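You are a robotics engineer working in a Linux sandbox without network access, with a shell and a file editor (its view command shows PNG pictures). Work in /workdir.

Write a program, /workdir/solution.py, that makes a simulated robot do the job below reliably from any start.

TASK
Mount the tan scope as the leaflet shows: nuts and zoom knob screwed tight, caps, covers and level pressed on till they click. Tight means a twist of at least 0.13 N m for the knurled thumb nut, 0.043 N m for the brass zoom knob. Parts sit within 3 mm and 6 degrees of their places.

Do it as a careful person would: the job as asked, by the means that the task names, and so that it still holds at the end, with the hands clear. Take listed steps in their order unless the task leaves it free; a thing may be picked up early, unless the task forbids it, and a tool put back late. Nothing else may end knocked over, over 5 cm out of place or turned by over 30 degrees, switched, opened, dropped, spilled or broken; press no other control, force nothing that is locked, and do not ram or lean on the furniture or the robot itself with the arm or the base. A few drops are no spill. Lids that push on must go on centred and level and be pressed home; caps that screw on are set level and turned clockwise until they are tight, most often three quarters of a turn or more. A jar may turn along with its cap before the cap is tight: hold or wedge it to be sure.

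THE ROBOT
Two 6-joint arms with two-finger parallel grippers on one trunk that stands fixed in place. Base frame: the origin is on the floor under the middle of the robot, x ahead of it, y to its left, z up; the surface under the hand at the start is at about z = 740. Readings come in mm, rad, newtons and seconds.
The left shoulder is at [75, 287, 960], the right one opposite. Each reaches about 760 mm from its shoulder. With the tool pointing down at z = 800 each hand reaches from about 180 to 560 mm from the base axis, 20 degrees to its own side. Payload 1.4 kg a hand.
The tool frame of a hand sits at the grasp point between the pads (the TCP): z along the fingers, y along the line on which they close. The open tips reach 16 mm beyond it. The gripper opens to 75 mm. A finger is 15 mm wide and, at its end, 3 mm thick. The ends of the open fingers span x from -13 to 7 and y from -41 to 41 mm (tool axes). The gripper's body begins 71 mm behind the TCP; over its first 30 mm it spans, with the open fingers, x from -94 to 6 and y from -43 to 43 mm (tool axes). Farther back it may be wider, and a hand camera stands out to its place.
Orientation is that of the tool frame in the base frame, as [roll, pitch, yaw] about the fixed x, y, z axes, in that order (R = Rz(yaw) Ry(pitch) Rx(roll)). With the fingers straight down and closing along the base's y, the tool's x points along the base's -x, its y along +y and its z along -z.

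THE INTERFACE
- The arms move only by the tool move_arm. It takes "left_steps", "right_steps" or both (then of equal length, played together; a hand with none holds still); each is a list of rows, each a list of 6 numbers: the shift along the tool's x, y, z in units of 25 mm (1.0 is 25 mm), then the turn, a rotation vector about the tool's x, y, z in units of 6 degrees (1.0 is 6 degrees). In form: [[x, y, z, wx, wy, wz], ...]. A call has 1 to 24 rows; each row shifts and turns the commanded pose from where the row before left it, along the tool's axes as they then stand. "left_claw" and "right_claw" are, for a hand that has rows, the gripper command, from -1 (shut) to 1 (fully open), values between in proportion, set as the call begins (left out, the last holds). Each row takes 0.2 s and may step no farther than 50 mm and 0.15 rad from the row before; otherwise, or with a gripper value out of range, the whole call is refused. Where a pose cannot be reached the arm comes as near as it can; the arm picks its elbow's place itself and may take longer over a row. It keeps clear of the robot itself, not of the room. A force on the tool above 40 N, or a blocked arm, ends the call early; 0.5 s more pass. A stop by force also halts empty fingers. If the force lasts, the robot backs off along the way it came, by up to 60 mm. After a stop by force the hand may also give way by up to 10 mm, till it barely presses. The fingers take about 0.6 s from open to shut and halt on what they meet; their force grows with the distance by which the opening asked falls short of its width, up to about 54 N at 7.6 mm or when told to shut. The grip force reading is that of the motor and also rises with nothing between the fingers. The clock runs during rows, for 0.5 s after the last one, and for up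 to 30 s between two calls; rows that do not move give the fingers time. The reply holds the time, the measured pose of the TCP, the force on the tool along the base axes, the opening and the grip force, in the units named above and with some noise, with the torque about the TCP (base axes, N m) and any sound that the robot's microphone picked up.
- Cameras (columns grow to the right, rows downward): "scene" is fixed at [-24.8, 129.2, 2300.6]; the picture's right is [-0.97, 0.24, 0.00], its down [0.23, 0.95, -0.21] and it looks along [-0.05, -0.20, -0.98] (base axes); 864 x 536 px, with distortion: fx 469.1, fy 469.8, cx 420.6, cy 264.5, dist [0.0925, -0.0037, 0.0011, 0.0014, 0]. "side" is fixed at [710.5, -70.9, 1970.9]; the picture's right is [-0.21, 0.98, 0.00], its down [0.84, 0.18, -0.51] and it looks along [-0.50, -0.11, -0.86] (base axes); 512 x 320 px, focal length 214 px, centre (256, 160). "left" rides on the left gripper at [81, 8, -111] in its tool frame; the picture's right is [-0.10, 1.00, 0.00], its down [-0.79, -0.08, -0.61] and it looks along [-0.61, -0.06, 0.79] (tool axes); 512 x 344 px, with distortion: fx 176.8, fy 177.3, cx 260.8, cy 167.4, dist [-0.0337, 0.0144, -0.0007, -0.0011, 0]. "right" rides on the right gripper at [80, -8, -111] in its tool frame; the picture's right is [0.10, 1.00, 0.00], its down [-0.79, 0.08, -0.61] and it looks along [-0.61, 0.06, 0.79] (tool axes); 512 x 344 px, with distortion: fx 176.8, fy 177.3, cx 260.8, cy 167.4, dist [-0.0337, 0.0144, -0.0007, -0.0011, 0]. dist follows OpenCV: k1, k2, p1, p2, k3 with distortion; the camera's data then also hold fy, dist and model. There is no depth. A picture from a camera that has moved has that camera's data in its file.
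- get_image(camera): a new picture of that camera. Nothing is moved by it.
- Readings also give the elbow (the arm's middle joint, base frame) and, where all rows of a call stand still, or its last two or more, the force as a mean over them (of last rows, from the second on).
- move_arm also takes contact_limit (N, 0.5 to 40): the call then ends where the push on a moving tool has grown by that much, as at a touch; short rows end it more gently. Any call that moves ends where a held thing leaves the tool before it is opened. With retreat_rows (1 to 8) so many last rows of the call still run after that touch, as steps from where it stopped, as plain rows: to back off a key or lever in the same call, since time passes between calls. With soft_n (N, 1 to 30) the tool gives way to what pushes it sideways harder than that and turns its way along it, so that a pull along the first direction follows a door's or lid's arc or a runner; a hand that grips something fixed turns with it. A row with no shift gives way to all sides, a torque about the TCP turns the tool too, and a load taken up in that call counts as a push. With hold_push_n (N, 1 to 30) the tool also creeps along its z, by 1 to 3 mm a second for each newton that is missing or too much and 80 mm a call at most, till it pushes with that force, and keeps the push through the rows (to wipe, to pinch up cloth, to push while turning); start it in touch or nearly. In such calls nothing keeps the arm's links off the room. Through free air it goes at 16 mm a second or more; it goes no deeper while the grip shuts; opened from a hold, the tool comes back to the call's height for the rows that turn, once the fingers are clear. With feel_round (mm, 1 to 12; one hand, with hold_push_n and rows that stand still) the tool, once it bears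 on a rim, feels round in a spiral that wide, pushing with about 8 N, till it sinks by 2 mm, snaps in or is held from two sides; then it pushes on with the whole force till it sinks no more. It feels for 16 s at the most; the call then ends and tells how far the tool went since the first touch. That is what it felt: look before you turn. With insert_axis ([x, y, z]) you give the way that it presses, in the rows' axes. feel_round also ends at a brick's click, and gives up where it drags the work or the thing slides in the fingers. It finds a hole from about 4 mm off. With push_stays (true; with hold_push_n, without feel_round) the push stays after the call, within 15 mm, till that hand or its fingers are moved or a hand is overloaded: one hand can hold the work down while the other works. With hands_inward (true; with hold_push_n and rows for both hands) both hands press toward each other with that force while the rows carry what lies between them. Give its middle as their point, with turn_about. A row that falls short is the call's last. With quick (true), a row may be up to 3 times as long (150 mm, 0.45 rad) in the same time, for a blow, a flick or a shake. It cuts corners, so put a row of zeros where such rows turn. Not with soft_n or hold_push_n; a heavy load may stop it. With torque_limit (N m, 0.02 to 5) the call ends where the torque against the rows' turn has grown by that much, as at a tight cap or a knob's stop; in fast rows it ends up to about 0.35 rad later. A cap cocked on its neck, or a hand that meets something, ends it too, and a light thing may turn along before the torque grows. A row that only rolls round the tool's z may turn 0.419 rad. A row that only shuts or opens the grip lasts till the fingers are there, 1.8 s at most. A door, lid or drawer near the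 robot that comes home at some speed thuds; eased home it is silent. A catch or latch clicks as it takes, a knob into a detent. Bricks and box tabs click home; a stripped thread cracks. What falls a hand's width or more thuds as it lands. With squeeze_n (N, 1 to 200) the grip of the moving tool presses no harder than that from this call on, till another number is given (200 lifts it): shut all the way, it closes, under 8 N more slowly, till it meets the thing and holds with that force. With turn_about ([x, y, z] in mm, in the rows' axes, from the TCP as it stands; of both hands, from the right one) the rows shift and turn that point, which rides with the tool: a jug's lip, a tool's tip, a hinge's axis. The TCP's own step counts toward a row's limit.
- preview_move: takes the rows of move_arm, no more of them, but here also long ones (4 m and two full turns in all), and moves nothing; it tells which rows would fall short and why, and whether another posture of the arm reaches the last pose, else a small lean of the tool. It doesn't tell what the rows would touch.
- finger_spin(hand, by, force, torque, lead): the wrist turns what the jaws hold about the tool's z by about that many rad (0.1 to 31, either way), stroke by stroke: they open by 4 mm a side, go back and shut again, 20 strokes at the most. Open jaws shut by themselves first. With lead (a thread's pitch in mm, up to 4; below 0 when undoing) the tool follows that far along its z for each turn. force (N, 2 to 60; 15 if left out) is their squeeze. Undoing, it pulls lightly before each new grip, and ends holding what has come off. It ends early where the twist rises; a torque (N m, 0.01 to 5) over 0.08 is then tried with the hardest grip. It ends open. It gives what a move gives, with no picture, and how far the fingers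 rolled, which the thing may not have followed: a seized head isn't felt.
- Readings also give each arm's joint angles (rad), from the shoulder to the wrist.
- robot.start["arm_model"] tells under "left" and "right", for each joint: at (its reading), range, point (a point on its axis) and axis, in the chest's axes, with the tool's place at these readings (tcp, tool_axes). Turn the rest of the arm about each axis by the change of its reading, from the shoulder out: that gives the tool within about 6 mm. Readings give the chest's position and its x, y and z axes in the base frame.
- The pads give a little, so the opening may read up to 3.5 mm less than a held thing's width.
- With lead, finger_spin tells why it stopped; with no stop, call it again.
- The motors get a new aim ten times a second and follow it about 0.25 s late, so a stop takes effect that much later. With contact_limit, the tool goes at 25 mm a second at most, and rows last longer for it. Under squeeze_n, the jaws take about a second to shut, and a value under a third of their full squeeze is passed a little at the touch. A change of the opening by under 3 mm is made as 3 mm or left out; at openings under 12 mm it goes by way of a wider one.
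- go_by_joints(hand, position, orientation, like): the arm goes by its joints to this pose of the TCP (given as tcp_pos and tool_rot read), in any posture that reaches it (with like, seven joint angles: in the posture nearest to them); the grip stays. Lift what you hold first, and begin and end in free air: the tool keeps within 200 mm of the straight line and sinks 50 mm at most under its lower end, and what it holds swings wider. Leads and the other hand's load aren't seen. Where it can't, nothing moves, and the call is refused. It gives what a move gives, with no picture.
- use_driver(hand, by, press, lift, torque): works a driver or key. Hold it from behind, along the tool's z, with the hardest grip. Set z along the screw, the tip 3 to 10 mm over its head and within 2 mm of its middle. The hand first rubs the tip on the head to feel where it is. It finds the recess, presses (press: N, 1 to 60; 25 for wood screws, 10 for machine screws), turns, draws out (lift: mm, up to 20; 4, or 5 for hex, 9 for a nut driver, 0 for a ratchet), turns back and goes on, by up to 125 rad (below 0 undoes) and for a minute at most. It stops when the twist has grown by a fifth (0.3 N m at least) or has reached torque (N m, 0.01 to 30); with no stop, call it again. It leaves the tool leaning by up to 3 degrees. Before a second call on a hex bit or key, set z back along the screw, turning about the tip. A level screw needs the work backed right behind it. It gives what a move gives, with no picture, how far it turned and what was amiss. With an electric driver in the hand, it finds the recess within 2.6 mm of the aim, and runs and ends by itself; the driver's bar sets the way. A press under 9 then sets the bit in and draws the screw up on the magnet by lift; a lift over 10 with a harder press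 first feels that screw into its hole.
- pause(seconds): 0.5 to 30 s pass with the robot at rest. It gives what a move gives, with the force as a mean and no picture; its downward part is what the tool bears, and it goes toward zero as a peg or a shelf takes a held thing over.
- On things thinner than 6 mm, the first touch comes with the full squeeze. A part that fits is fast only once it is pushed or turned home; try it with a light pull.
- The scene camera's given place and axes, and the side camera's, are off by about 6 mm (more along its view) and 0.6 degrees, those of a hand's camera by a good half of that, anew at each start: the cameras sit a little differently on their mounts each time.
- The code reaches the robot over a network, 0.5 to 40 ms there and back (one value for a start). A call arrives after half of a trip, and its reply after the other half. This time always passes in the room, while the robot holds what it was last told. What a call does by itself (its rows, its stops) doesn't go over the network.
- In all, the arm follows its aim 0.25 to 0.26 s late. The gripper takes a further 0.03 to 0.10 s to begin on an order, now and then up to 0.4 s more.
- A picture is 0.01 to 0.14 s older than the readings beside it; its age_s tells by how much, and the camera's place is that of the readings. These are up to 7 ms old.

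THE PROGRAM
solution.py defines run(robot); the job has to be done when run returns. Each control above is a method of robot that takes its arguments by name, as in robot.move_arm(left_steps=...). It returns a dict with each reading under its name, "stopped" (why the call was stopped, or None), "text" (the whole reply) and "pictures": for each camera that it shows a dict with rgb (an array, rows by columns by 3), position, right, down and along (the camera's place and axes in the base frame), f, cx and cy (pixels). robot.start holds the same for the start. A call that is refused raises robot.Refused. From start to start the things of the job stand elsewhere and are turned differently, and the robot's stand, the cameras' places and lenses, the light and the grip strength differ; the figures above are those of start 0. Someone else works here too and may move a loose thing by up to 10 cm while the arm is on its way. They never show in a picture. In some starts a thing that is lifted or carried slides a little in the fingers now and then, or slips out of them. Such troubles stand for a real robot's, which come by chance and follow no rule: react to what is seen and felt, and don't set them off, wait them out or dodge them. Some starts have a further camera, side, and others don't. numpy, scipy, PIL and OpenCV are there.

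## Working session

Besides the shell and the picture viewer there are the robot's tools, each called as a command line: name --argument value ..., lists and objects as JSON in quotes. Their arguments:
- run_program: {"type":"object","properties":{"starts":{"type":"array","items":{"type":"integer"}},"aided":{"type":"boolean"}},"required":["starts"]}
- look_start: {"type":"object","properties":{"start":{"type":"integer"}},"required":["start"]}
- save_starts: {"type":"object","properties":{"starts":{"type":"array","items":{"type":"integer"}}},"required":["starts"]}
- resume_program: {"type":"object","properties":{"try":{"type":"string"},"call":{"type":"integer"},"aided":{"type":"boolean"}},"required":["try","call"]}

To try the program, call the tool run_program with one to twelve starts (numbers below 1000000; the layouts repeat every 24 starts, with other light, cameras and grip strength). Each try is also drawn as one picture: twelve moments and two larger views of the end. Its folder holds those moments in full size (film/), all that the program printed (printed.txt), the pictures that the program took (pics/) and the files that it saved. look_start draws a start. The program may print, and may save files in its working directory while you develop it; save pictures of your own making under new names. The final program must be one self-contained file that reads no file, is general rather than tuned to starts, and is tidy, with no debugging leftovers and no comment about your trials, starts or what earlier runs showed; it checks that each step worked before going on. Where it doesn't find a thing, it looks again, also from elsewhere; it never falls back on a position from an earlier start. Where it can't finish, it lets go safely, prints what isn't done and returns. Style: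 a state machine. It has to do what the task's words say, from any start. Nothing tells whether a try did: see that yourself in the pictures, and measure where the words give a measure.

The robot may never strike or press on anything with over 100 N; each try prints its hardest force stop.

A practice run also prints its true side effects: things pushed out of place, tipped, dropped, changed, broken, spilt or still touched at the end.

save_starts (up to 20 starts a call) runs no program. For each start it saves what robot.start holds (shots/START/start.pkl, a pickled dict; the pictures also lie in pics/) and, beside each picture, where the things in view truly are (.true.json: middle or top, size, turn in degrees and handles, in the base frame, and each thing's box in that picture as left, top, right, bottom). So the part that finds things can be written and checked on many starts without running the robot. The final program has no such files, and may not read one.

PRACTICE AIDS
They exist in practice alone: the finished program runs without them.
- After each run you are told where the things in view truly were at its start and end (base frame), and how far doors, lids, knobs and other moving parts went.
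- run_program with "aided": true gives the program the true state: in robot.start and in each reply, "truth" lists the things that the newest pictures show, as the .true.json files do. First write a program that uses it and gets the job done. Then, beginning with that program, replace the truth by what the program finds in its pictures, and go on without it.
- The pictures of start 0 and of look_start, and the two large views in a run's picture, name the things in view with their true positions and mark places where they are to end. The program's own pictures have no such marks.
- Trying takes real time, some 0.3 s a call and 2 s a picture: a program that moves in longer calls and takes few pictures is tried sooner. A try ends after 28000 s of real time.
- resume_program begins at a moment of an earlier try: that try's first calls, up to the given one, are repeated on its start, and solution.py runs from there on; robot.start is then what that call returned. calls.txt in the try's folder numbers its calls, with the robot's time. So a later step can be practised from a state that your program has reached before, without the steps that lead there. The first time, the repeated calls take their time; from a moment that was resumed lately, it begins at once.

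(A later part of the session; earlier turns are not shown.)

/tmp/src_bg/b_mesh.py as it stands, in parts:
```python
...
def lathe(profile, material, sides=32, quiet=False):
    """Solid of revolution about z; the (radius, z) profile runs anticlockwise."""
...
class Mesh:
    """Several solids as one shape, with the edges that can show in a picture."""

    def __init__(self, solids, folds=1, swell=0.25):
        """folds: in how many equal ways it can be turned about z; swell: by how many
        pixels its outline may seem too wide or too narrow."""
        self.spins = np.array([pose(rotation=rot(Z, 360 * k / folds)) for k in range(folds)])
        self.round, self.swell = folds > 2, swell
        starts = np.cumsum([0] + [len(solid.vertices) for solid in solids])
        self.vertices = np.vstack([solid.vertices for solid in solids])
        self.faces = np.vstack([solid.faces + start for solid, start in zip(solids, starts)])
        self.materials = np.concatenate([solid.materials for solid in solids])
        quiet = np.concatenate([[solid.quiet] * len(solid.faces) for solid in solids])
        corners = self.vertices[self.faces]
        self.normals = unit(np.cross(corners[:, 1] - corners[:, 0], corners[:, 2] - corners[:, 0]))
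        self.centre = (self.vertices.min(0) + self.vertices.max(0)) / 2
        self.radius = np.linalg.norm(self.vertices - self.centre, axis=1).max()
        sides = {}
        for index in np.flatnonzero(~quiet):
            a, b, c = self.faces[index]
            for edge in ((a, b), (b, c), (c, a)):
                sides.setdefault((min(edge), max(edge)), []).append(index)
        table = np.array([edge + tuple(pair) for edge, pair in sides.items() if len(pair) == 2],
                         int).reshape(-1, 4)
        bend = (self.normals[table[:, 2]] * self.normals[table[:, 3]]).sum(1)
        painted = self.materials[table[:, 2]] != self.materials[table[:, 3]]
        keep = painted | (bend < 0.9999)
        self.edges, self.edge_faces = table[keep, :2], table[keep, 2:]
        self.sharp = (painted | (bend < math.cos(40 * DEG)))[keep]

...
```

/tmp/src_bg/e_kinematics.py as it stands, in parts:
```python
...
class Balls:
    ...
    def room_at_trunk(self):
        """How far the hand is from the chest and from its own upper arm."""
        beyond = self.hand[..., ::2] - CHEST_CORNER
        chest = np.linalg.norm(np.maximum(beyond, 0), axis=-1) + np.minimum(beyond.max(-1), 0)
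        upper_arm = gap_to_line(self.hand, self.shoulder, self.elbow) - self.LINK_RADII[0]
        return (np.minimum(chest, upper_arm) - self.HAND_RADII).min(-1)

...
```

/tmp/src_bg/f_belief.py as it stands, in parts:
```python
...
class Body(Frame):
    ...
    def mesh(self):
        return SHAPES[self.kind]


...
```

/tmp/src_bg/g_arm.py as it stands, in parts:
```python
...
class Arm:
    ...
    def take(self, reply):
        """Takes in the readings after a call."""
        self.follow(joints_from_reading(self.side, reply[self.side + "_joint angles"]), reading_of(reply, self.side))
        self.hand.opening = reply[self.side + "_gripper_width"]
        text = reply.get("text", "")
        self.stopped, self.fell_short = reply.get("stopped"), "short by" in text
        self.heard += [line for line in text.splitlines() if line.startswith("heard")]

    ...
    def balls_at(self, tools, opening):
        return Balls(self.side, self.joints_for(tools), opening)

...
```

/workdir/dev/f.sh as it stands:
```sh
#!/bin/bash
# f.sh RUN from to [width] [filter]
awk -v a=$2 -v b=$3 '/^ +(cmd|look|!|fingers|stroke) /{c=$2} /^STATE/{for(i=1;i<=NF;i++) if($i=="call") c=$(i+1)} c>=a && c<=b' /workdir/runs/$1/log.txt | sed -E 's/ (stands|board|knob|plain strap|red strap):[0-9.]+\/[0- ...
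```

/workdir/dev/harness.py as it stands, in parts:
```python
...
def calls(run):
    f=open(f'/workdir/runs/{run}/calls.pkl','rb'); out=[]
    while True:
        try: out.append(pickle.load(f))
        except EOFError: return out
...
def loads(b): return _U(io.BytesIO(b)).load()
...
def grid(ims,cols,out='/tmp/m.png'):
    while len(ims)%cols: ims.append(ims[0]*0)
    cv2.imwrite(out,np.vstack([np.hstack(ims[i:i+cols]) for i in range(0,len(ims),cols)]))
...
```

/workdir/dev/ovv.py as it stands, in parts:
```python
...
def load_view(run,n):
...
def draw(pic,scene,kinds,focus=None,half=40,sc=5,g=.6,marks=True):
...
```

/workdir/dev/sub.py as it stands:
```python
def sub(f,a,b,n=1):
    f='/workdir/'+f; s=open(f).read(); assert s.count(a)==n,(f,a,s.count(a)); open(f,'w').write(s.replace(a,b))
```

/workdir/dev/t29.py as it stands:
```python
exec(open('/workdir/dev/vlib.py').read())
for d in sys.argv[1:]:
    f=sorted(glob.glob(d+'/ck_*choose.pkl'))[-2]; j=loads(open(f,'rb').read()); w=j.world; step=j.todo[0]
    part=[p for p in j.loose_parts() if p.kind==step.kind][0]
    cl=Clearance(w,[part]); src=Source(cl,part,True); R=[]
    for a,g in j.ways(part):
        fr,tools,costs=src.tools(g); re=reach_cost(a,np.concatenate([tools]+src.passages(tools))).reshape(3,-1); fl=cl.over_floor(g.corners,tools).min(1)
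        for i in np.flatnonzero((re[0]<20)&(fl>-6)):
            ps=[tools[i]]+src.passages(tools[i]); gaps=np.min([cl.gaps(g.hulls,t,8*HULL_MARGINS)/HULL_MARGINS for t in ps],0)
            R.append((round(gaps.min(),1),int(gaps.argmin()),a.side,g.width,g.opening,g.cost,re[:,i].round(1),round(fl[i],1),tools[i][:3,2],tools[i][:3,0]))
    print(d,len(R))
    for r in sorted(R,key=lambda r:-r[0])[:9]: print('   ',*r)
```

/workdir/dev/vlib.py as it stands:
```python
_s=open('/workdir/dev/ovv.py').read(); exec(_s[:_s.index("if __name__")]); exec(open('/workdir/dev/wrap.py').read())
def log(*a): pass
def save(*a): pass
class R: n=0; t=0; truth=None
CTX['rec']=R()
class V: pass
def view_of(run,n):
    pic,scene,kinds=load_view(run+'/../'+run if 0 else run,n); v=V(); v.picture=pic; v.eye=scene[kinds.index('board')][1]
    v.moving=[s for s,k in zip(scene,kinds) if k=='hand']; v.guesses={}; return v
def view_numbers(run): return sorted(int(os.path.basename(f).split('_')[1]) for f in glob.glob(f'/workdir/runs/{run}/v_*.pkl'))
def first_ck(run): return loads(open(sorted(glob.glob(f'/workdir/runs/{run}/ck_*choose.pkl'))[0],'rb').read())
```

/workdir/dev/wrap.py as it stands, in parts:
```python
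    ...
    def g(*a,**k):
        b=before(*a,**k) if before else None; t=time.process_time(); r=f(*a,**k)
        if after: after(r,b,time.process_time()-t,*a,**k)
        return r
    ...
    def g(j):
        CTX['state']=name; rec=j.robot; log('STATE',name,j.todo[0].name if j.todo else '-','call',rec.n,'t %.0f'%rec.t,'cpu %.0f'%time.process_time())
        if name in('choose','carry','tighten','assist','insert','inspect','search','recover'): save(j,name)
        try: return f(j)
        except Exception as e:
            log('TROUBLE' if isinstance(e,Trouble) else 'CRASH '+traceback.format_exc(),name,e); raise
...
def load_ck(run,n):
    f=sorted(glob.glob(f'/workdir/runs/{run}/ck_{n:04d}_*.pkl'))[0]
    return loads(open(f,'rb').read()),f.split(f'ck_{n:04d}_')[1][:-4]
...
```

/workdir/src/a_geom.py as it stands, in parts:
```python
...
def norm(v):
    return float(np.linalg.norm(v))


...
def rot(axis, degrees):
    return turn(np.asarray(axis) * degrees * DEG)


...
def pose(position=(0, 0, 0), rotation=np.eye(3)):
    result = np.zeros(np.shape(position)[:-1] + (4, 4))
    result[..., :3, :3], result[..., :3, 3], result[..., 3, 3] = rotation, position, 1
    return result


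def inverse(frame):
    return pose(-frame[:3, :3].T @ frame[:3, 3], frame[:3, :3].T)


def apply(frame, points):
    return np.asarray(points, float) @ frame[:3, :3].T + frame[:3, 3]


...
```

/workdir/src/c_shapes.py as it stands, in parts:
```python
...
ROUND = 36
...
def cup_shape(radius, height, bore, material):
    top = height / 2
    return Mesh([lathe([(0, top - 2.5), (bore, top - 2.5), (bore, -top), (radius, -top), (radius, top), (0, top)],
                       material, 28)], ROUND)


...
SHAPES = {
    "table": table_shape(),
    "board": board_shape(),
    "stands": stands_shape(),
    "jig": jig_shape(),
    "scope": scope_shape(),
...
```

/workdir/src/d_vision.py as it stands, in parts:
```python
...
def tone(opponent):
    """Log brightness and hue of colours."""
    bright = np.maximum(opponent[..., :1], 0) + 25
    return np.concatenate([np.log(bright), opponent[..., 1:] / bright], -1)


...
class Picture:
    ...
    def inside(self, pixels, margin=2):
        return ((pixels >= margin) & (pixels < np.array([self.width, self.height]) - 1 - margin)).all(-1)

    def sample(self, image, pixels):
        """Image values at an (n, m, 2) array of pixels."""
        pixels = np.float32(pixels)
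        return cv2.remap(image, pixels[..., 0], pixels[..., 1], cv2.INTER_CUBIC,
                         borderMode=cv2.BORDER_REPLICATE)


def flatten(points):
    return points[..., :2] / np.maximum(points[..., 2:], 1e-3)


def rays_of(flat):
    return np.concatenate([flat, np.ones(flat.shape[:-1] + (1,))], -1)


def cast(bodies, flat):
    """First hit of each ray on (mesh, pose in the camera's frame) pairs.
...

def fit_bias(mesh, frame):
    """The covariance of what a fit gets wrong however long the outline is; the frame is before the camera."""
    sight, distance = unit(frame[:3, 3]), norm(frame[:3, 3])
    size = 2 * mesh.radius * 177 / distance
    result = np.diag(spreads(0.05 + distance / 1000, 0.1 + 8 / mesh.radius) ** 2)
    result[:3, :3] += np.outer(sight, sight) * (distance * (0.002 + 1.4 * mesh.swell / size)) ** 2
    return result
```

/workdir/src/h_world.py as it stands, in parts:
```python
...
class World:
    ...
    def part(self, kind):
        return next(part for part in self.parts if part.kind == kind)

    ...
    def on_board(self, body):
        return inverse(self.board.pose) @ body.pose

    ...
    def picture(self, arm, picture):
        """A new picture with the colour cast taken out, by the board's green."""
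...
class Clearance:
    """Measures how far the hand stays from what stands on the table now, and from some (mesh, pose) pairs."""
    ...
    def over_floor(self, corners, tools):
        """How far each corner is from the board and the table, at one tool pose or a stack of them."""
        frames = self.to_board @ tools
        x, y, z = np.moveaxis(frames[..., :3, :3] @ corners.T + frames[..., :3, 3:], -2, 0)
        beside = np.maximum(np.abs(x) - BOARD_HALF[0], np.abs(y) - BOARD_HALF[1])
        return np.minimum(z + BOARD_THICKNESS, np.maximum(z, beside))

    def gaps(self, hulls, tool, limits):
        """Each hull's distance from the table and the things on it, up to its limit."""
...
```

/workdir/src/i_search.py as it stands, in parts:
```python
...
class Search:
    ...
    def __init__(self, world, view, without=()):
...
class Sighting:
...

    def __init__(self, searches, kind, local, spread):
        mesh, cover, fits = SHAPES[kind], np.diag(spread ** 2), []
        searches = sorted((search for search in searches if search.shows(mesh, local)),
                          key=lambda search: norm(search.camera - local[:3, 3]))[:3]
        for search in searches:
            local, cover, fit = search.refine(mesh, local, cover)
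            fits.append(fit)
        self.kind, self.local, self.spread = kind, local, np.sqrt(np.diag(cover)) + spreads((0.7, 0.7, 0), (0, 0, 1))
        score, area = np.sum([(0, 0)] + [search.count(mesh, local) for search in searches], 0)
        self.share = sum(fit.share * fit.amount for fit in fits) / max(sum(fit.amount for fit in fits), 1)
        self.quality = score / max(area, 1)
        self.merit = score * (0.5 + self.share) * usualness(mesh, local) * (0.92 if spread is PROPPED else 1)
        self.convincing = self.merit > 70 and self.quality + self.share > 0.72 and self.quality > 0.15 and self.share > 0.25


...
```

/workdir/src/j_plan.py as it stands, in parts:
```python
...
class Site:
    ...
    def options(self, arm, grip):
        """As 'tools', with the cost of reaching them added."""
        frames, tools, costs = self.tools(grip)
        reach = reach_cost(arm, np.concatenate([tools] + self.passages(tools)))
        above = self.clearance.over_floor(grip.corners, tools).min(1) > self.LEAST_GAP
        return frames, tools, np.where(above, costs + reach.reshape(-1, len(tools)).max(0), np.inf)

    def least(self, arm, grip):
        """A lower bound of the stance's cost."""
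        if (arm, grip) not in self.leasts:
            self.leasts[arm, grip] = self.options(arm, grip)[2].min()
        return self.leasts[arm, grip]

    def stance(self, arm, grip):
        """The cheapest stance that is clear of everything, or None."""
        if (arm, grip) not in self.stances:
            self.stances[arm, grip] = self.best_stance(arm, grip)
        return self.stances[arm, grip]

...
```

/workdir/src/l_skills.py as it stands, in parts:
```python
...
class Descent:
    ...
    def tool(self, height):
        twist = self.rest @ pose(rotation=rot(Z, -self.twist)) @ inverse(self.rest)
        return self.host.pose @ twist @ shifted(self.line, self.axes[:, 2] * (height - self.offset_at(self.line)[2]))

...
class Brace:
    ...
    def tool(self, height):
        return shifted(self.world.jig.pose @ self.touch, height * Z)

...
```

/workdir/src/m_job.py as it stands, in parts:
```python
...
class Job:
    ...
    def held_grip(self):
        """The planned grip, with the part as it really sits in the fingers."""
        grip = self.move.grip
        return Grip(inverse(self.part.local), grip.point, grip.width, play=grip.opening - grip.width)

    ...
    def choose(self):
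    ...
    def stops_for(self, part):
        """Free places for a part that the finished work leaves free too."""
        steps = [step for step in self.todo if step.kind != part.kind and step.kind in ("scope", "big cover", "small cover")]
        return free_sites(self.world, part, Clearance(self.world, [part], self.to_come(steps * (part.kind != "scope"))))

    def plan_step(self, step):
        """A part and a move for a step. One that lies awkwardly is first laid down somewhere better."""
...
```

```bash
cd /workdir; for s in 18 16; do n=$(grep "STATE insert small cap" runs/027_start$s/log.txt | head -1 | awk '{print $6}'); dev/f.sh 027_start$s $((n+12)) $((n+30)) 130 'cmd|!|fingers' | head -18; echo; done; n=$(grep "STATE insert level" runs/027_start12/log.txt | head -1 | awk '{print $5}'); dev/f.sh 027_start12 $((n+12)) $((n+50)) 130 'cmd|!|fingers' | head -36
```

```text
 cmd 950 h 15.0 f 0 off [0.1 0.1 15.4] rot [0. 0.2 -0.3] F [0. 2. 1.] bel [-45.9 0.1 60.6] true [-47 0 60] y-90 t91
 cmd 951 h 12.6 f 0 off [0.7 -1.1 12.5] rot [-0.1 0.1 0.] F [-0. 4. 3.] bel [-43.1 -1.2 61.2] true [-44 -1 61] y-90 t91
 cmd 952 h 10.1 f 0 off [0.2 -0.4 10.2] rot [-0. 0.1 0.1] F [0. 4. 2.] bel [-40.7 -0.4 60.7] true [-42 -1 60] y-90 t91
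 cmd 953 h 7.7 f 0 off [-0.4 -0.8 9.8] rot [0. 0.3 0.1] F [-0. 4. 4.] bel [-40.4 -0.9 60.1] true [-42 -2 60] y-90 t91
 cmd 954 h 5.2 f 0 off [-0.8 -0.7 9.5] rot [0. 1. -0.1] F [0. 3. 4.] bel [-40. -0.7 59.7] true [-42 -2 59] y-90 t90
 cmd 955 h 2.8 f 0 off [-1.4 -0.4 9.2] rot [0.2 1.5 -0.3] F [1. 2. 5.] bel [-39.8 -0.5 59.1] true [-42 -1 59] y-90 t90
 cmd 956 h 8.2 f 5 off [0.1 0. 7.3] rot [0.1 0.2 0.2] F [-1. -3. 1.] bel [-37.9 0. 60.6] true [-42 -1 59] y-90 t91
 cmd 957 h 6.3 f 0 off [-0.6 1.2 7.8] rot [0. 0.3 0.1] F [-1. -4. -3.] bel [-38.3 1.2 59.9] true [-40 0 59] y-90 t91
 cmd 959 h 13.8 f 0 off [-2.3 0.3 14.4] rot [-0.1 0.4 -0.3] F [-1. -2. -3.] bel [-44.8 0.3 58.1] true [-44 2 57] y-90 t91
 cmd 960 h 3.3 f 0 off [-1. -0.1 5.1] rot [-0.2 0.5 -0.3] F [-1. 1. 1.] bel [-35.5 -0. 59.5] true [-36 1 59] y-90 t91
 cmd 961 h 2.7 f 0 off [-1. -0.1 5.] rot [-0.2 0.5 -0.3] F [0. 1. 2.] bel [-35.4 -0. 59.5] true [-36 1 59] y-90 t91
 cmd 962 h 0.2 f 0 off [-1.1 -0.3 1.7] rot [-0.3 0.4 -0.3] F [1. 2. 2.] bel [-32.1 -0.3 59.4] true [-32 0 59] y-90 t91
 cmd 963 h -2.2 f 0 off [-0.9 0.1 0.4] rot [-0.1 0.5 -0.2] F [-2. 2. 3.] bel [-30.8 0.2 59.7] true [-31 0 59] y-90 t91
 cmd 964 h -4.6 f 0 off [-1.5 0.3 -0.] rot [-0.1 0.9 -0.4] F [-0. 2. 4.] bel [-30.4 0.4 59.] true [-31 0 59] y-90 t90
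 cmd 965 h -7.0 f 0 off [-1.9 0.3 -0.1] rot [0. 1.4 -0.6] F [-0. 2. 6.] bel [-30.3 0.4 58.7] true [-31 1 59] y-91 t90
 cmd 966 h -1.1 f 7 off [-0.8 1.1 -2.7] rot [-0.1 0. 0.5] F [-1. -2. 4.] bel [-27.7 1.1 59.8] true [-31 0 58] y-90 t91

 cmd 824 h 2.5 f 0 off [-0.6 0.9 4.8] rot [-0.1 0.7 -0.] F [-1. 3. 3.] bel [-36. 0. 59.8] true [-36 0 60] y-90 t90
 cmd 825 h 0.1 f 0 off [-0.5 1.2 2.1] rot [-0.2 0.6 0.] F [-2. 4. 4.] bel [-33.3 0.2 59.9] true [-34 0 60] y-90 t90
 cmd 826 h -2.2 f 0 off [-0.8 1.1 -0.2] rot [-0. 0.7 -0.1] F [-0. 5. 6.] bel [-31. 0.2 59.7] true [-32 -1 60] y-90 t90
 cmd 827 h -4.6 f 0 off [-0.6 1.2 -0.3] rot [0. 1.1 -0.2] F [-1. 2. 3.] bel [-30.9 0.3 59.9] true [-32 0 60] y-90 t90
 cmd 828 h -7.0 f 0 off [-1.5 1.2 -0.5] rot [0.1 1.6 -0.4] F [1. 3. 5.] bel [-30.6 0.3 58.9] true [-32 -1 59] y-90 t89
 cmd 829 h -1.5 f 7 off [-0.7 1.8 -2.6] rot [0.1 0.1 0.1] F [-1. 2. 7.] bel [-28.6 0.9 59.7] true [-31 -1 59] y-90 t90
 cmd 830 h -2.0 f 10 off [0.9 1.1 -3.1] rot [0.1 0.4 0.3] F [-1. -5. 5.] bel [-28.1 0.2 61.4] true [-31 -1 60] y-90 t90
 ! 831 left ['heard: snap']
 cmd 831 h -2.0 f 13 off [1. 1.4 -4.] rot [-0.1 0.1 0.4] F [0. -6. 9.] bel [-27.2 0.5 61.5] true [-31 -1 60] y-90 t90
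 cmd 832 h -2.0 f 9 off [0.1 1.4 -3.1] rot [-0. -0. 0.4] F [-1. 3. 9.] bel [-28.1 0.5 60.6] true [-31 -1 60] y-90 t90
 cmd 833 h -2.0 f 6 off [0.6 1.9 -2.8] rot [-0.1 -0. 0.5] F [-1. -5. 3.] bel [-28.4 1. 61.1] true [-31 -1 60] y-90 t90
 ! 834 left ['heard: pop']
 cmd 834 h -2.0 f 3 off [-0.1 1.9 -2.3] rot [0.2 0.3 0.3] F [1. -2. -0.] bel [-28.9 1. 60.4] true [-31 -1 60] y-90 t89
 cmd 835 h -2.0 f 7 off [0.5 1.8 -3.7] rot [0.1 0.1 0.6] F [-0. -2. 4.] bel [-27.5 0.9 61.] true [-30 -1 60] y-90 t90
 cmd 836 h -2.0 f 10 off [1.3 1.7 -4.] rot [0.1 -0.1 0.6] F [-1. -4. 7.] bel [-27.2 0.8 61.7] true [-30 -1 60] y-90 t90
 cmd 837 h -2.0 f 13 off [1.3 1.8 -4.4] rot [0.1 -0. 0.6] F [-0. -3. 9.] bel [-26.8 0.9 61.8] true [-30 -1 60] y-90 t90
 cmd 838 h -2.0 f 16 off [1.9 1.7 -5.5] rot [-0.1 -0.3 0.7] F [-1. -7. 8.] bel [-25.7 0.9 62.4] true [-30 -1 60] y-90 t90
 cmd 839 h -2.0 f 19 off [1.7 2.3 -6.5] rot [-0. -0.4 1.] F [-4. 3. 16.] bel [-24.7 1.4 62.2] true [-30 -1 60] y-90 t90

 cmd 1161 h 2.0 f 0 off [0.7 0.3 3.6] rot [0.1 -0.2 -0.2] F [0. 0. 1.] bel [0.2 -51.1 92.9] true [0 -51 93] y-90 t1
 cmd 1162 h -0.2 f 0 off [0.4 0.1 1.6] rot [0. -0.2 -0.1] F [1. 1. 5.] bel [-0.2 -51.2 90.9] true [0 -51 91] y-90 t1
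 cmd 1163 h -2.5 f 0 off [0.4 -0. 1.1] rot [0. -0.2 -0.1] F [2. 2. 8.] bel [-0.1 -51.3 90.4] true [0 -51 91] y-90 t1
 cmd 1164 h -4.7 f 0 off [0.9 0.2 0.3] rot [0.1 -0.4 -0.1] F [1. 0. 12.] bel [0.3 -51.2 89.6] true [0 -51 90] y-90 t1
 cmd 1165 h -0.7 f 7 off [0.2 0. -0.3] rot [-0.1 -0.1 -0.1] F [-3. -2. 12.] bel [-0.3 -51.3 89.] true [0 -51 90] y-90 t1
 cmd 1166 h -1.3 f 10 off [0.2 -0.4 -1.] rot [0.1 -0.3 -0.] F [-1. 0. 16.] bel [-0.3 -51.8 88.3] true [0 -51 90] y-90 t1
 ! 1167 right ['heard: snap']
 cmd 1167 h -2.0 f 13 off [-0.4 -0.6 -2.1] rot [-0.2 0.1 -0.1] F [0. -1. 21.] bel [-0.9 -52. 87.2] true [0 -51 90] y-90 t1
 cmd 1168 h -2.0 f 9 off [0.2 -0.5 -1.8] rot [-0.2 0. -0.1] F [-2. -1. 16.] bel [-0.3 -51.8 87.5] true [0 -51 90] y-90 t1
 cmd 1169 h -2.0 f 6 off [0.4 -0.3 -0.8] rot [-0.1 -0.2 -0.2] F [1. 1. 12.] bel [-0.2 -51.6 88.5] true [0 -51 90] y-90 t1
 cmd 1170 h -1.8 f 3 off [1. -0.4 -0.1] rot [-0.2 -0.1 -0.1] F [-2. -2. 6.] bel [0.5 -51.8 89.2] true [0 -51 90] y-90 t1
 ! 1171 right ['heard: pop']
 fingers 1171 28.2 -> 28.1 0.2
 fingers 1172 0 -> 15.1 49.6
 cmd 1173 h 0.7 f 7 off [0.3 -0.4 0.2] rot [-0.2 -0.1 -0.2] F [-2. -1. 9.] bel [-0.2 -51.7 89.5] true [0 -51 91] y-90 t0
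 cmd 1174 h -0.8 f 10 off [0.4 -0.8 -0.6] rot [-0.1 -0.4 -0.2] F [-0. 1. 16.] bel [-0.2 -52.1 88.7] true [0 -51 90] y-90 t0
 cmd 1175 h -1.6 f 13 off [-0.1 -1.1 -1.9] rot [-0.3 -0.1 -0.2] F [-2. -2. 17.] bel [-0.6 -52.4 87.4] true [0 -51 90] y-90 t0
 ! 1176 right ['heard: snap']
 cmd 1176 h -2.0 f 16 off [-0.2 -1. -3.] rot [-0.2 -0.1 -0.1] F [-0. -0. 21.] bel [-0.7 -52.4 86.3] true [0 -51 90] y-90 t0
 cmd 1177 h -2.0 f 11 off [-0.5 -0.7 -1.8] rot [-0.1 -0.1 -0.1] F [-2. -2. 16.] bel [-1. -52. 87.5] true [0 -51 90] y-90 t0
 cmd 1178 h -2.0 f 7 off [0.6 -0.7 -1.] rot [-0.2 -0.3 -0.1] F [-2. -2. 12.] bel [0.1 -52. 88.3] true [0 -51 90] y-90 t0
 ! 1179 right ['heard: pop']
 cmd 1179 h -2.0 f 3 off [0.4 0. -0.] rot [-0.2 -0.2 -0.] F [-4. -3. 11.] bel [-0.1 -51.3 89.3] true [0 -51 90] y-90 t0
 cmd 1180 h -1.0 f 7 off [0.4 -0.4 -0.4] rot [-0.2 -0.2 -0.1] F [0. -0. 12.] bel [-0.1 -51.7 88.9] true [1 -51 90] y-90 t0
 cmd 1181 h -1.4 f 10 off [0.3 -0.6 -1.1] rot [-0.1 -0.2 -0.1] F [0. 1. 18.] bel [-0.2 -51.9 88.2] true [1 -51 90] y-90 t0
 cmd 1182 h -2.0 f 13 off [-0.1 -0.9 -1.9] rot [-0.1 -0.2 -0.1] F [-2. -2. 20.] bel [-0.6 -52.2 87.4] true [1 -51 90] y-90 t0
 cmd 1183 h -2.0 f 16 off [-0.4 -1.1 -2.6] rot [-0.2 -0.3 -0.1] F [-2. -1. 23.] bel [-0.9 -52.4 86.7] true [1 -51 90] y-90 t1
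 ! 1184 right ['heard: snap']
 cmd 1184 h -2.0 f 19 off [-1.9 -2.5 -4.8] rot [-0.6 0.2 -0.1] F [-1. -1. 24.] bel [-2.3 -53.8 84.5] true [0 -51 90] y-90 t0
 cmd 1185 h -2.0 f 13 off [-0. -1.1 -2.2] rot [-0.2 -0.2 -0.2] F [0. 0. 20.] bel [-0.5 -52.4 87.1] true [0 -51 90] y-90 t0
 cmd 1186 h -2.0 f 8 off [0.6 -0.7 -0.9] rot [-0. -0.4 -0.1] F [2. 2. 15.] bel [0. -52. 88.4] true [0 -51 90] y-90 t0
 ! 1187 right ['heard: pop']
 cmd 1187 h -1.9 f 3 off [1. -0.3 0.3] rot [-0.3 -0.3 -0.1] F [-4. -3. 7.] bel [0.4 -51.6 89.6] true [1 -51 91] y-90 t0
 cmd 1188 h -0.7 f 7 off [0.9 -0.8 -0.5] rot [-0.1 -0.2 -0.1] F [-2. -1. 11.] bel [0.4 -52.1 88.8] true [1 -51 90] y-90 t0
 cmd 1189 h -1.5 f 10 off [0.4 -0.5 -1.3] rot [-0.1 -0.1 -0.1] F [-3. -2. 15.] bel [-0.1 -51.9 88.] true [1 -51 90] y-90 t0
 cmd 1190 h -2.0 f 13 off [0.6 -1.2 -1.9] rot [-0.2 -0.2 -0.1] F [-2. -1. 20.] bel [0.1 -52.5 87.4] true [1 -51 90] y-90 t0
```

```bash
cd /workdir; export OMP_NUM_THREADS=1; cat > /tmp/a.py <<'E'
exec(open('/workdir/dev/vlib.py').read())
j,_=load_ck('027_start14',115); w=j.world; arm=j.arm; part=j.part; g=j.held_grip()
print('site',type(j.move.site).__name__, j.move.site.stance(arm,g), 'take frame',(inverse(w.board.pose)@j.move.take.frame).round(2))
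print('leave',(inverse(w.board.pose)@j.move.leave.frame).round(2))
S=j.stops_for(part); print(len(S),sum(s.least(arm,g)<30 for s in S),sum(bool(s.stance(arm,g)) for s in S), 'planned grip',sum(bool(s.stance(arm,j.move.grip)) for s in S))
s=j.move.site
for gg in (g,j.move.grip):
    fr,tools,c=s.tools(gg); print(c, s.clearance.over_floor(gg.corners,tools).min(1), s.options(arm,gg)[2])
print('hand gap',Clearance(w,[part]).gaps(g.hulls,arm.tool,[30]*10).round(1), arm.balls_at(arm.tool,20).room_at_trunk(), arm.tool)
for c in calls('027_start14'):
    if 92<c[0]<98 and c[1]=='move_arm': print(c[0],c[3]['right_contact_force'],[l for l in c[3]['text'].split('\n') if not l.startswith(('left','right','time','chest'))])
ims=[draw(*load_view('027_start14',n),'red strap',60,3,marks=False) for n in (78,88,97)]
grid(ims,3)
E
python3 /tmp/a.py 2>&1 | tail -32; ls runs/027_start14/v_00[789]*
```

```text
site Site None take frame [[   0.18    0.31   -0.93 -156.77]
 [   0.96    0.15    0.24 -308.64]
 [   0.22   -0.94   -0.27    7.13]
 [   0.      0.      0.      1.  ]]
leave [[  -1.      0.      0.     60.35]
 [  -0.     -0.     -1.   -256.73]
 [  -0.     -1.      0.     10.19]
 [   0.      0.      0.      1.  ]]
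67 0 0 planned grip 9
[0.12 0.13] [-218.6    -1.54] [inf inf]
[0. 0.] [-222.69    2.36] [ inf 0.19]
hand gap [30.  30.  30.  30.  13.7 13.7 30.  30.  30.  30. ] -38.55844088401419 [[   0.39    0.91    0.11  207.95]
 [   0.87   -0.33   -0.37 -409.29]
 [  -0.3     0.24   -0.92  786.13]
 [   0.      0.      0.      1.  ]]
93 [0.4, 0.6, 0.7] []
94 [0.1, 0.3, 1.1] []
96 [-0.2, 0.2, -0.2] []
97 [-0.5, -0.6, 1.5] []
Traceback (most recent call last):
  File "/tmp/a.py", line 12, in <module>
    ims=[draw(*load_view('027_start14',n),'red strap',60,3,marks=False) for n in (78,88,97)]
               ~~~~~~~~~^^^^^^^^^^^^^^^^^
  File "<string>", line 4, in load_view
IndexError: list index out of range
runs/027_start14/v_0072_right.pkl
runs/027_start14/v_0074_right.pkl
runs/027_start14/v_0076_right.pkl
runs/027_start14/v_0078_right.pkl
runs/027_start14/v_0080_right.pkl
runs/027_start14/v_0088_right.pkl
runs/027_start14/v_0090_right.pkl
runs/027_start14/v_0095_right.pkl
```

```bash
cd /workdir; export OMP_NUM_THREADS=1; python3 dev/t28.py runs/027_start13 2>&1 | cut -c1-200; python3 dev/t29.py runs/027_start13 | cut -c1-200 | head -5; python3 - <<'E'
import cv2,glob
f=sorted(glob.glob('/workdir/runs/027_start13/film/*'));print(f[-3:])
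im=cv2.imread('/workdir/runs/027_start13/film.png'); print(im.shape)
h=im.shape[0]; cv2.imwrite('/tmp/m.png',im[int(h*.6):])
E
```

```text
runs/027_start13 scope board [425.  69. 751.] at [216. 165.  19.] [-0.66  0.11 -0.74]
  near []
  takes 10 reachable 13 gives 43
    8.0 0 left 30 43.0 3.3 0.0 76 [ 0.26 -0.28 -0.93] [ 0.21  0.95 -0.22]
    8.0 0 left 30 43.0 3.5 0.0 75 [ 0.3  -0.02 -0.95] [0.14 0.99 0.02]
    8.0 0 left 30 43.0 3.6 0.0 89 [ 0.3  -0.02 -0.95] [-0.14 -0.99 -0.02]
    8.0 0 left 30 43.0 3.3 0.0 82 [ 0.33  0.24 -0.91] [-0.06 -0.96 -0.27]
    6.2 6 left 30 43.0 4.7 0.0 80 [ 0.56  0.2  -0.81] [ 0.   -0.97 -0.24]
runs/027_start13 14
    8.0 0 left 30 43.0 5.3 [0.8 0.7 0.9] 15.2 [ 0.26 -0.28 -0.93] [ 0.21  0.95 -0.22]
    8.0 0 left 30 43.0 5.0 [0.9 0.8 1. ] 16.5 [ 0.3  -0.02 -0.95] [0.14 0.99 0.02]
    8.0 0 left 30 43.0 5.3 [2.6 1.6 inf] 15.6 [ 0.33  0.24 -0.91] [0.06 0.96 0.27]
    8.0 0 left 30 43.0 5.0 [1.  0.8 1.2] 17.9 [ 0.3  -0.02 -0.95] [-0.14 -0.99 -0.02]
['/workdir/runs/027_start13/film/09_411s.png', '/workdir/runs/027_start13/film/10_467s.png', '/workdir/runs/027_start13/film/11_530s.png']
(1000, 1280, 3)
```

View /tmp/m.png

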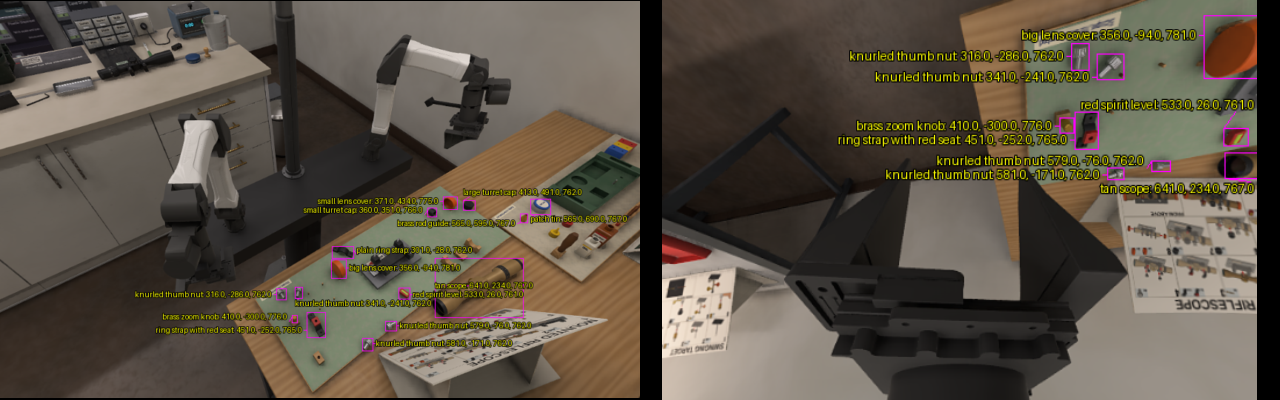

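```bash
cd /workdir; export OMP_NUM_THREADS=1; cat > /tmp/a.py <<'E'
exec(open('/workdir/dev/vlib.py').read())
for r in SHAPES['scope'].rests: print(r[2].round(2), round(math.degrees(math.atan2(r[2,0],r[2,2]))))
f=sorted(glob.glob('runs/027_start13/ck_*choose.pkl'))[-2]; j=loads(open(f,'rb').read()); w=j.world; step=j.todo[0]; part=w.part('scope')
print(w.on_board(part)[2].round(2))
def steady_rests(part): return part.mesh.rests
for a in w.arms: a.mishaps.clear()
t=time.time(); p=j.plan_step(step); print(p and (p[1].cost,p[1].arm.side,p[1].take.tool[:3,2],p[1].leave.tool[:3,2],(inverse(w.board.pose)@p[1].leave.frame).round(2)),time.time()-t)
E
python3 /tmp/a.py 2>&1 | tail -32
```

```text
[ 0.78  0.02 -0.63 29.02] 129
[ 1.    0.03  0.01 30.46] 89
[ 0.01  0.05 -1.   33.07] 180
[ 0.39 -0.02  0.92 23.82] 23
[-0.39 -0.02  0.92 23.82] -23
[-0.93 -0.02 -0.37 23.78] -112
[-0.93 -0.02  0.37 23.78] -68
[-0.11 -0.02  0.99 23.69] -6
[ 0.11 -0.02  0.99 23.69] 6
[-0.99 -0.02  0.11 23.69] -84
[-0.99 -0.02 -0.11 23.69] -96
[ 0.96  0.04  0.27 31.43] 74
[-0.71  0.    0.71 25.54] -45
[ 0.67  0.02 -0.74 19.1 ]
(np.float64(43.11837374056205), 'left', array([ 0.48, -0.31, -0.82]), array([ 0.54, -0.04, -0.84]), array([[ -0.22,  -0.48,   0.85, -33.34],
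       [  0.16,  -0.88,  -0.45, 227.09],
       [  0.96,   0.04,   0.27,  31.43],
       [  0.  ,   0.  ,   0.  ,   1.  ]])) 4.659621953964233
```

```bash
cd /workdir; cat dev/fake.py | cut -c1-220; cat src/f_belief.py | sed -n 1,100p
```

```text
# crude kinematic stand-in, only to exercise code paths:  python3 dev/fake.py START [drop:KIND] [move:KIND]
import sys
exec(open('/workdir/dev/all.py').read())
exec(compile(open('/workdir/dev/wrap.py').read(),'wrap','exec'))
ST=int(sys.argv[1]); EV=[a.replace('_',' ') for a in sys.argv[2:]]; d=f'/tmp/fake{os.environ.get("TAG","")}_start{ST}'; os.system(f'rm -rf {d}; mkdir {d}'); os.chdir(d)
RGB=np.array([l[0] for l in LOOKS.values()],float); RNG=np.random.default_rng(ST+int(os.environ.get('SEED',0)))
class Fake:
    class Refused(Exception): pass
    def __init__(s):
        s.start=pickle.load(open(f'/workdir/shots/{ST}/start.pkl','rb')); s.w=World(s); seed(s.w,alltruth(ST)); s.t=0
        for p in s.w.resting():
            if p.kind in ON_STANDS and norm(p.local[:3,3]-ON_STANDS[p.kind][:3,3])<6: continue
            if p.kind not in('scope','level'):
                pts=apply(p.local,p.mesh.cloud); p.local=shifted(p.local,-Z*(pts[:,2]-s.w.floors(pts)).min())
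        s.cmd={a.side:a.command.copy() for a in s.w.arms}; s.turn={}
        for a in s.w.arms: s.start['pictures'][a.side]=s.shoot(a)
    def shoot(s,a):
        d=dict(s.start['pictures'][a.side]); P=Picture(d); T=a.links.reading@a.mount
        if not hasattr(a,'flat'): a.flat=P.flat(np.moveaxis(np.mgrid[:P.height,:P.width][::-1],0,-1)).reshape(-1,2)
        dep,own,mat,nor=cast(s.w.scene(a),a.flat); im=RGB[mat]*(1.05-.2*np.abs(nor[:,:1])*(mat>2)[:,None])
        d.update(rgb=np.uint8(np.clip(cv2.GaussianBlur(im.reshape(P.height,P.width,3),(0,0),.6)+np.random.randn(P.height,P.width,3)*2,0,255)),position=T[:3,3],right=T[:3,0],down=T[:3,1],along=T[:3,2]); return d
    def get_image(s,camera): return {'stopped':None,'text':'','pictures':{camera:s.shoot(s.w.arms[camera=='right'])}}
    def lay(s,p,near,far):
        c0=apply(s.w.on_board(p),p.mesh.centre)
        for _ in range(500):
            rest=p.mesh.rests[RNG.integers(len(p.mesh.rests))] if near==0 else pose(-s.w.on_board(p)[:3,3]*(1,1,0))@s.w.on_board(p)
            L=pose((c0+rot(Z,RNG.uniform(0,360))@X*RNG.uniform(near,far))*(1,1,0),rot(Z,RNG.uniform(0,360)*(near==0) if p.kind!='scope' else RNG.uniform(-25,25)))@rest
            if p.kind=='scope' and abs(L[1,1])<.8: continue
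            pts=apply(L,p.mesh.cloud); f=s.w.floors(pts)
            C=Clearance(s.w,[p]); th=apply(C.to_board,C.things)
            from scipy.spatial import cKDTree
            if np.ptp(f)==0 and f[0]<=0 and cKDTree(th).query(pts)[0].min()>2:
                p.set(s.w.board,shifted(L,Z*(f[0]-pts[:,2].min())),spreads(0,0)); log('EVENT laid',p.kind,p.local[:3,3],p.local[:3,2]); return
            far+=.3
        raise SystemExit('cannot lay')
    def move_arm(s,**k):
        side='left' if 'left_steps' in k else 'right'; a=s.w.arms[side=='right']; j=CTX['job']; text=''; stopped=None
        rows=k[side+'_steps']; assert 1<=len(rows)<=24
        if side+'_claw' in k:
            o=(k[side+'_claw']+1)*WIDEST/2; near=min(s.w.resting(),key=lambda p:norm(apply(p.pose,p.mesh.centre)-a.tool[:3,3]))
            if o<1 and 'squeeze_n' in k:
                step=j.todo[0]
                if step in j.mounted: o=step.thread.width-.7; s.gr=near
                else:
                    near=min(s.w.resting(),key=lambda p:norm(p.pose[:3,3]-j.part.pose[:3,3])+30*(p.kind!=j.part.kind))
                    o=j.move.grip.width-.7; near.hand_to(a.hand); a.held=near
            elif a.held:
                p=a.held; a.held=None; p.hand_to(s.w.board)
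                if j.todo[0].falls and j.descent.host is not j.world.board: p.local=shifted(p.local,-Z*j.drop)
            a.hand.opening=o
        if len(rows)>5 and j.part and CTX.get('state')=='approach' and 'move:'+j.part.kind in EV:
            EV.remove('move:'+j.part.kind); s.lay(min(s.w.resting(),key=lambda p:norm(p.pose[:3,3]-j.part.pose[:3,3])),30,100)
        for r in rows:
            r=np.array(r); q=3 if k.get('quick') else 1; assert norm(r[:3])*25<=50*q and norm(r[3:])*6*DEG<=.15*q,r
            s.cmd[side]=s.cmd[side]@pose(r[:3]*25,turn(r[3:]*6*DEG)); s.t+=.2
            if 'torque_limit' in k:
                s.turn[s.gr]=s.turn.get(s.gr,0)+r[5]*6
                if s.turn[s.gr]>5.8*360:
                    stopped='torque'
                    if not hasattr(s.gr,'down'): s.gr.down=1; s.gr.local=shifted(s.gr.local,-4.3*Z)
                    break
            if a.held and len(rows)>5 and CTX.get('state')=='carry' and 'drop:'+a.held.kind in EV:
                EV.remove('drop:'+a.held.kind); p=a.held; a.held=None; p.hand_to(s.w.board); s.lay(p,0,40); a.hand.opening=0; stopped='the held thing left the tool'; break
        R=s.cmd[side].copy(); D=j.descent
        if a.held and D and D.arm.side==side:
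            h=D.height+(R[:3,3]-D.arm.links.reading[:3,3])@(D.host.pose[:3,:3]@D.axes[:,2]); st=j.todo[0]; lo=st.drops[0] if st.thread and D.host is not j.world.board else 0
            if norm(R[:3,3]-D.arm.links.reading[:3,3])<40:
                if h<lo or D.twist>40 and h>lo+1 and CTX.get('state')=='insert': R=shifted(R,(lo-h)*(D.host.pose[:3,:3]@D.axes[:,2]))
                if CTX.get('force',0)>12 and st.snaps: text='heard: snap'
        elif j.brace and j.brace.arm.side==side:
            b=j.brace; h=(b.arm.tool-b.tool(0))[2,3]+(R[2,3]-b.arm.links.reading[2,3])
            if h<0: R=shifted(R,-h*Z)
        J=solve(side,R@inverse(a.links.residue))
        if room_in_joints(J)<-.02: log('OUT OF RANGE',J)
        a.links.follow(J,R); sg_=1 if side=='right' else -1; s.t+=.5
        if stopped: s.cmd[side]=R.copy()
        o=s.w.other(a); B=Balls(side,J,a.hand.opening); rb=B.room_beside(Balls(o.side,o.links.joints,o.hand.opening))
        if rb<25 or B.room_at_trunk()<5: log('CLOSE',side,'%.0f %.0f'%(rb,B.room_at_trunk()))
        out={'stopped':stopped,'text':text,'time_s':s.t,side+'_tcp_pos':R[:3,3],side+'_tool_rot':Rotation.from_matrix(R[:3,:3]).as_euler('xyz'),side+'_gripper_width':a.hand.opening,side+'_gripper_force':0,side+'_contact_
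             side+'_joint angles':[sg_*J[0],J[1],0,J[2],J[3],math.pi/2-sg_*J[4],-sg_*J[5]]}
        return out
wrap(Descent,'command',before=lambda d,h,f=0:CTX.update(force=f))
STIFFNESS=STIFFNESS*1e6
run(Fake())
# ---------------------------------------------------------------------------
# What is known of the scene: a tree of frames with one Kalman filter over their errors
# ---------------------------------------------------------------------------

def carried_to(point):
    """Takes a twist about the base's origin to the same motion about the point."""
    matrix = np.eye(6)
    matrix[:3, 3:] = np.cross(np.eye(3), point).T
    return matrix


def both(rotation):
    return np.kron(np.eye(2), rotation[:3, :3])


class Belief:
    """The covariance of all frames' errors; corrections go straight into the frames."""

    def __init__(self):
        self.cover = np.zeros((0, 0))
        self.frames = []

    def enrol(self, frame, spread):
        slot = slice(len(self.cover), len(self.cover) + len(spread))
        self.cover = np.pad(self.cover, (0, len(spread)))
        self.cover[slot, slot] = np.diag(spread ** 2)
        self.frames.append(frame)
        return slot

    def rewrite(self, slot, rows):
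        """The errors in the slot become these combinations of all present errors."""
        self.cover[slot] = rows @ self.cover
        self.cover[:, slot] = self.cover @ rows.T

    def learn(self, rows, information, pull):
        """Takes in a measurement of 'rows' times the errors, given in information form."""
        cross = self.cover @ rows.T
        gain = cross @ np.linalg.inv(np.eye(len(rows)) + information @ rows @ cross)
        self.cover = self.cover - gain @ information @ cross.T
        self.cover = (self.cover + self.cover.T) / 2
        correction = gain @ pull
        for frame in self.frames:
            frame.correct(correction[frame.slot])


class Frame:
    """A pose in its parent's frame; its error is a twist along the parent's axes."""

    def __init__(self, belief, parent, local, spread):
        self.belief, self.parent, self.local = belief, parent, local
        self.slot = belief.enrol(self, spread)

    @property
    def pose(self):
        return self.parent.pose @ self.local if self.parent else self.local

    def correct(self, twist):
        self.local = nudged(self.local, twist)

    def own_motion(self):
        return carried_to(-self.pose[:3, 3]) @ both(self.parent.pose if self.parent else np.eye(4))

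    def motion(self):
        """This frame's twist about the base's origin for each error."""
        rows = self.parent.motion() if self.parent else np.zeros((6, len(self.belief.cover)))
        rows[:, self.slot] += self.own_motion()
        return rows

    def motion_against(self, other):
        """This frame's twist about its own origin, along the other's axes, for each error."""
        return both(other.pose).T @ carried_to(self.pose[:3, 3]) @ (self.motion() - other.motion())

    def doubt_against(self, other):
        rows = self.motion_against(other)
        return rows @ self.belief.cover @ rows.T

    def loosen(self, spread):
        self.belief.cover[self.slot, self.slot] += np.diag(spread ** 2)

    def forget(self, keep, spread):
        """Scales the error down, by one factor or one for each part, and adds fresh doubt."""
        rows = np.zeros((6, len(self.belief.cover)))
        rows[:, self.slot] = np.eye(6) * keep
        self.belief.rewrite(self.slot, rows)
        self.loosen(spread)

    def set(self, parent, local, spread):
        self.parent, self.local = parent, local
        self.forget(0.0, spread)

    def hand_to(self, parent):
        """From now on the frame moves with another parent."""
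        rows = self.motion_against(parent)
        self.local = inverse(parent.pose) @ self.pose
        self.parent = parent
        self.belief.rewrite(self.slot, rows)


class Body(Frame):
    """A frame with a shape. It takes part in the scene once it has been found."""
```

```bash
cd /workdir; export OMP_NUM_THREADS=1; python3 - <<'E'
exec(open('/workdir/dev/sub.py').read())
sub('src/b_mesh.py','''    def __init__(self, solids, folds=1, swell=0.25):
        """folds: in how many equal ways it can be turned about z; swell: by how many
        pixels its outline may seem too wide or too narrow."""
        self.spins = np.array([pose(rotation=rot(Z, 360 * k / folds)) for k in range(folds)])
        self.round, self.swell = folds > 2, swell
''','''    def __init__(self, solids, folds=1, swell=0.25, cup=False):
        """folds: in how many equal ways it can be turned about z; swell: by how many pixels its
        outline may seem too wide or too narrow; cup: its outline is the same upside down."""
        self.spins = np.array([pose(rotation=rot(Z, 360 * k / folds)) for k in range(folds)])
        self.round, self.swell, self.cup = folds > 2, swell, cup
''')
sub('src/c_shapes.py','''    top = height / 2
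    return Mesh([lathe([(0, top - 2.5), (bore, top - 2.5), (bore, -top), (radius, -top), (radius, top), (0, top)],
                       material, 28)], ROUND)
''','''    top, inside = height / 2, "hole" if material == "black" else material
    profile = [(0, top - 2.5), (bore, top - 2.5), (bore, -top), (radius, -top), (radius, top), (0, top)]
    return Mesh([lathe(profile, [inside] * 2 + [material] * 3, 28)], ROUND, cup=True)
''')
sub('src/d_vision.py','''def fit_bias(mesh, frame):''','''DISC = np.array([(x, y) for x in np.linspace(-1, 1, 21) for y in np.linspace(-1, 1, 21) if math.hypot(x, y) < 1])
UPSIDE_DOWN = pose(rotation=rot(X, 180))


def way_round(picture, others, mesh, frame):
    """From -1 to 1: whether the end of a cup that faces the camera looks as its pose says.
    The lid is evenly lit and the mouth isn't. Other bodies may hide it."""
    radius, _, top = mesh.vertices.max(0)
    eye = inverse(frame)[:3, 3]
    level = math.copysign(top, eye[2])
    if abs(eye[2]) - top < 0.2 * norm(eye) or norm(eye) > 340 or frame[2, 3] < 40:
        return 0.0
    flat = flatten(apply(frame, np.c_[DISC * radius, np.full(len(DISC), level)]))
    pixels = picture.pixels(flat)
    clear = picture.inside(pixels, 4) & (np.abs(flat) < 1.6).all(1)
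    for angle in range(0, 360, 60):
        beside = flat + rot(Z, angle)[:2, 0] * 1.8 / picture.focal[0]
        rays = rays_of(beside) @ frame[:3, :3]
        depths = (level - eye[2]) / rays[:, 2]
        clear &= np.linalg.norm(eye[:2] + rays[:, :2] * depths[:, None], axis=1) < radius
        clear &= cast(others, beside)[0] > depths - 1
    if clear.sum() < 50:
        return 0.0
    shades = tone(picture.sample(picture.opponent, pixels[None, clear]))[0, :, 0]
    slopes = np.c_[DISC[clear], np.ones(len(shades))]
    unevenness = np.std(shades - slopes @ np.linalg.lstsq(slopes, shades, rcond=None)[0])
    return np.sign(level) * np.clip((0.085 - unevenness) / 0.03, -1, 1)


def fit_bias(mesh, frame):''')
sub('src/i_search.py','''        self.kind, self.local, self.spread = kind, local, np.sqrt''','''        self.agreement = sum(way_round(search.picture, search.scene, mesh, search.eye @ local)
                             for search in searches if mesh.cup)
        if self.agreement < 0 and may_turn:
            self.__init__(searches, kind, local @ UPSIDE_DOWN, spread, False)
            return
        self.kind, self.local, self.spread = kind, local, np.sqrt''')
sub('src/i_search.py','def __init__(self, searches, kind, local, spread):','def __init__(self, searches, kind, local, spread, may_turn=True):')
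E
grep -n "def lathe" -A22 src/b_mesh.py; cat dev/t25.py; cat dev/t27.py
```

```text
41:def lathe(profile, material, sides=32, quiet=False):
42-    """Solid of revolution about z; the (radius, z) profile runs anticlockwise."""
43-    names = [material] * (len(profile) - 1) if isinstance(material, str) else material
44-    angles = np.arange(sides) * 2 * math.pi / sides
45-    vertices, rings = [], []
46-    for radius, height in profile:
47-        count = sides if radius > 0 else 1
48-        rings.append(len(vertices) + np.arange(sides + 1) % count)
49-        vertices += [(radius * math.cos(a), radius * math.sin(a), height) for a in angles[:count]]
50-    faces, materials = [], []
51-    for low, high, name in zip(rings, rings[1:], names):
52-        for k in range(sides):
53-            for face in ((low[k], low[k + 1], high[k + 1]), (low[k], high[k + 1], high[k])):
54-                if len(set(face)) == 3:
55-                    faces.append(face)
56-                    materials.append(name)
57-    return Solid(vertices, faces, materials, quiet)
58-
59-
60-def rod(radius, low, high, material, sides=24, quiet=False):
61-    return lathe([(0, low), (radius, low), (radius, high), (0, high)], material, sides, quiet)
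62-
63-
exec(open('/workdir/dev/vlib.py').read())
s=int(sys.argv[1]); run=f'026_start{s}'; ns=[n for n in view_numbers(run) if n>0][:4]
j=first_ck(run); w=j.world
for p in w.parts:
    if p.kind not in ON_STANDS: p.found=False; p.parent=None
views=[view_of(run,n) for n in ns]; searches=[Search(w,v) for v in views]
near=np.array(eval(sys.argv[2]))
for kind in sys.argv[3].split(','):
  for n,se in zip(ns,searches):
    mesh=SHAPES[kind]; reg=lambda p:norm(p[:2]-near)<60
    bl=se.blobs(mesh,reg); print(kind,n,[(se.place_of(b).round(),int(b.sum())) for b in bl])
    for g in se.guesses(mesh,reg):
        t=Sighting(searches,kind,*g); print('   ','P' if g[1] is PROPPED else 'L',apply(g[0],mesh.centre).round(),'->',sg(t),w.bears(mesh,t.local))
exec(open('/workdir/dev/vlib.py').read())
for run in sys.argv[1:]:
    ns=[n for n in view_numbers(run) if n>0][:4]; s=int(run.split('start')[1])
    j=first_ck(run); w=j.world
    for p in w.parts: p.found=False; p.parent=None
    views=[view_of(run,n) for n in ns]; t=time.process_time(); r=discover.__wrapped__(w,views)
    print(run,r,'%.0fs'%(time.process_time()-t),audit(w,alltruth(s)),flush=True)
```

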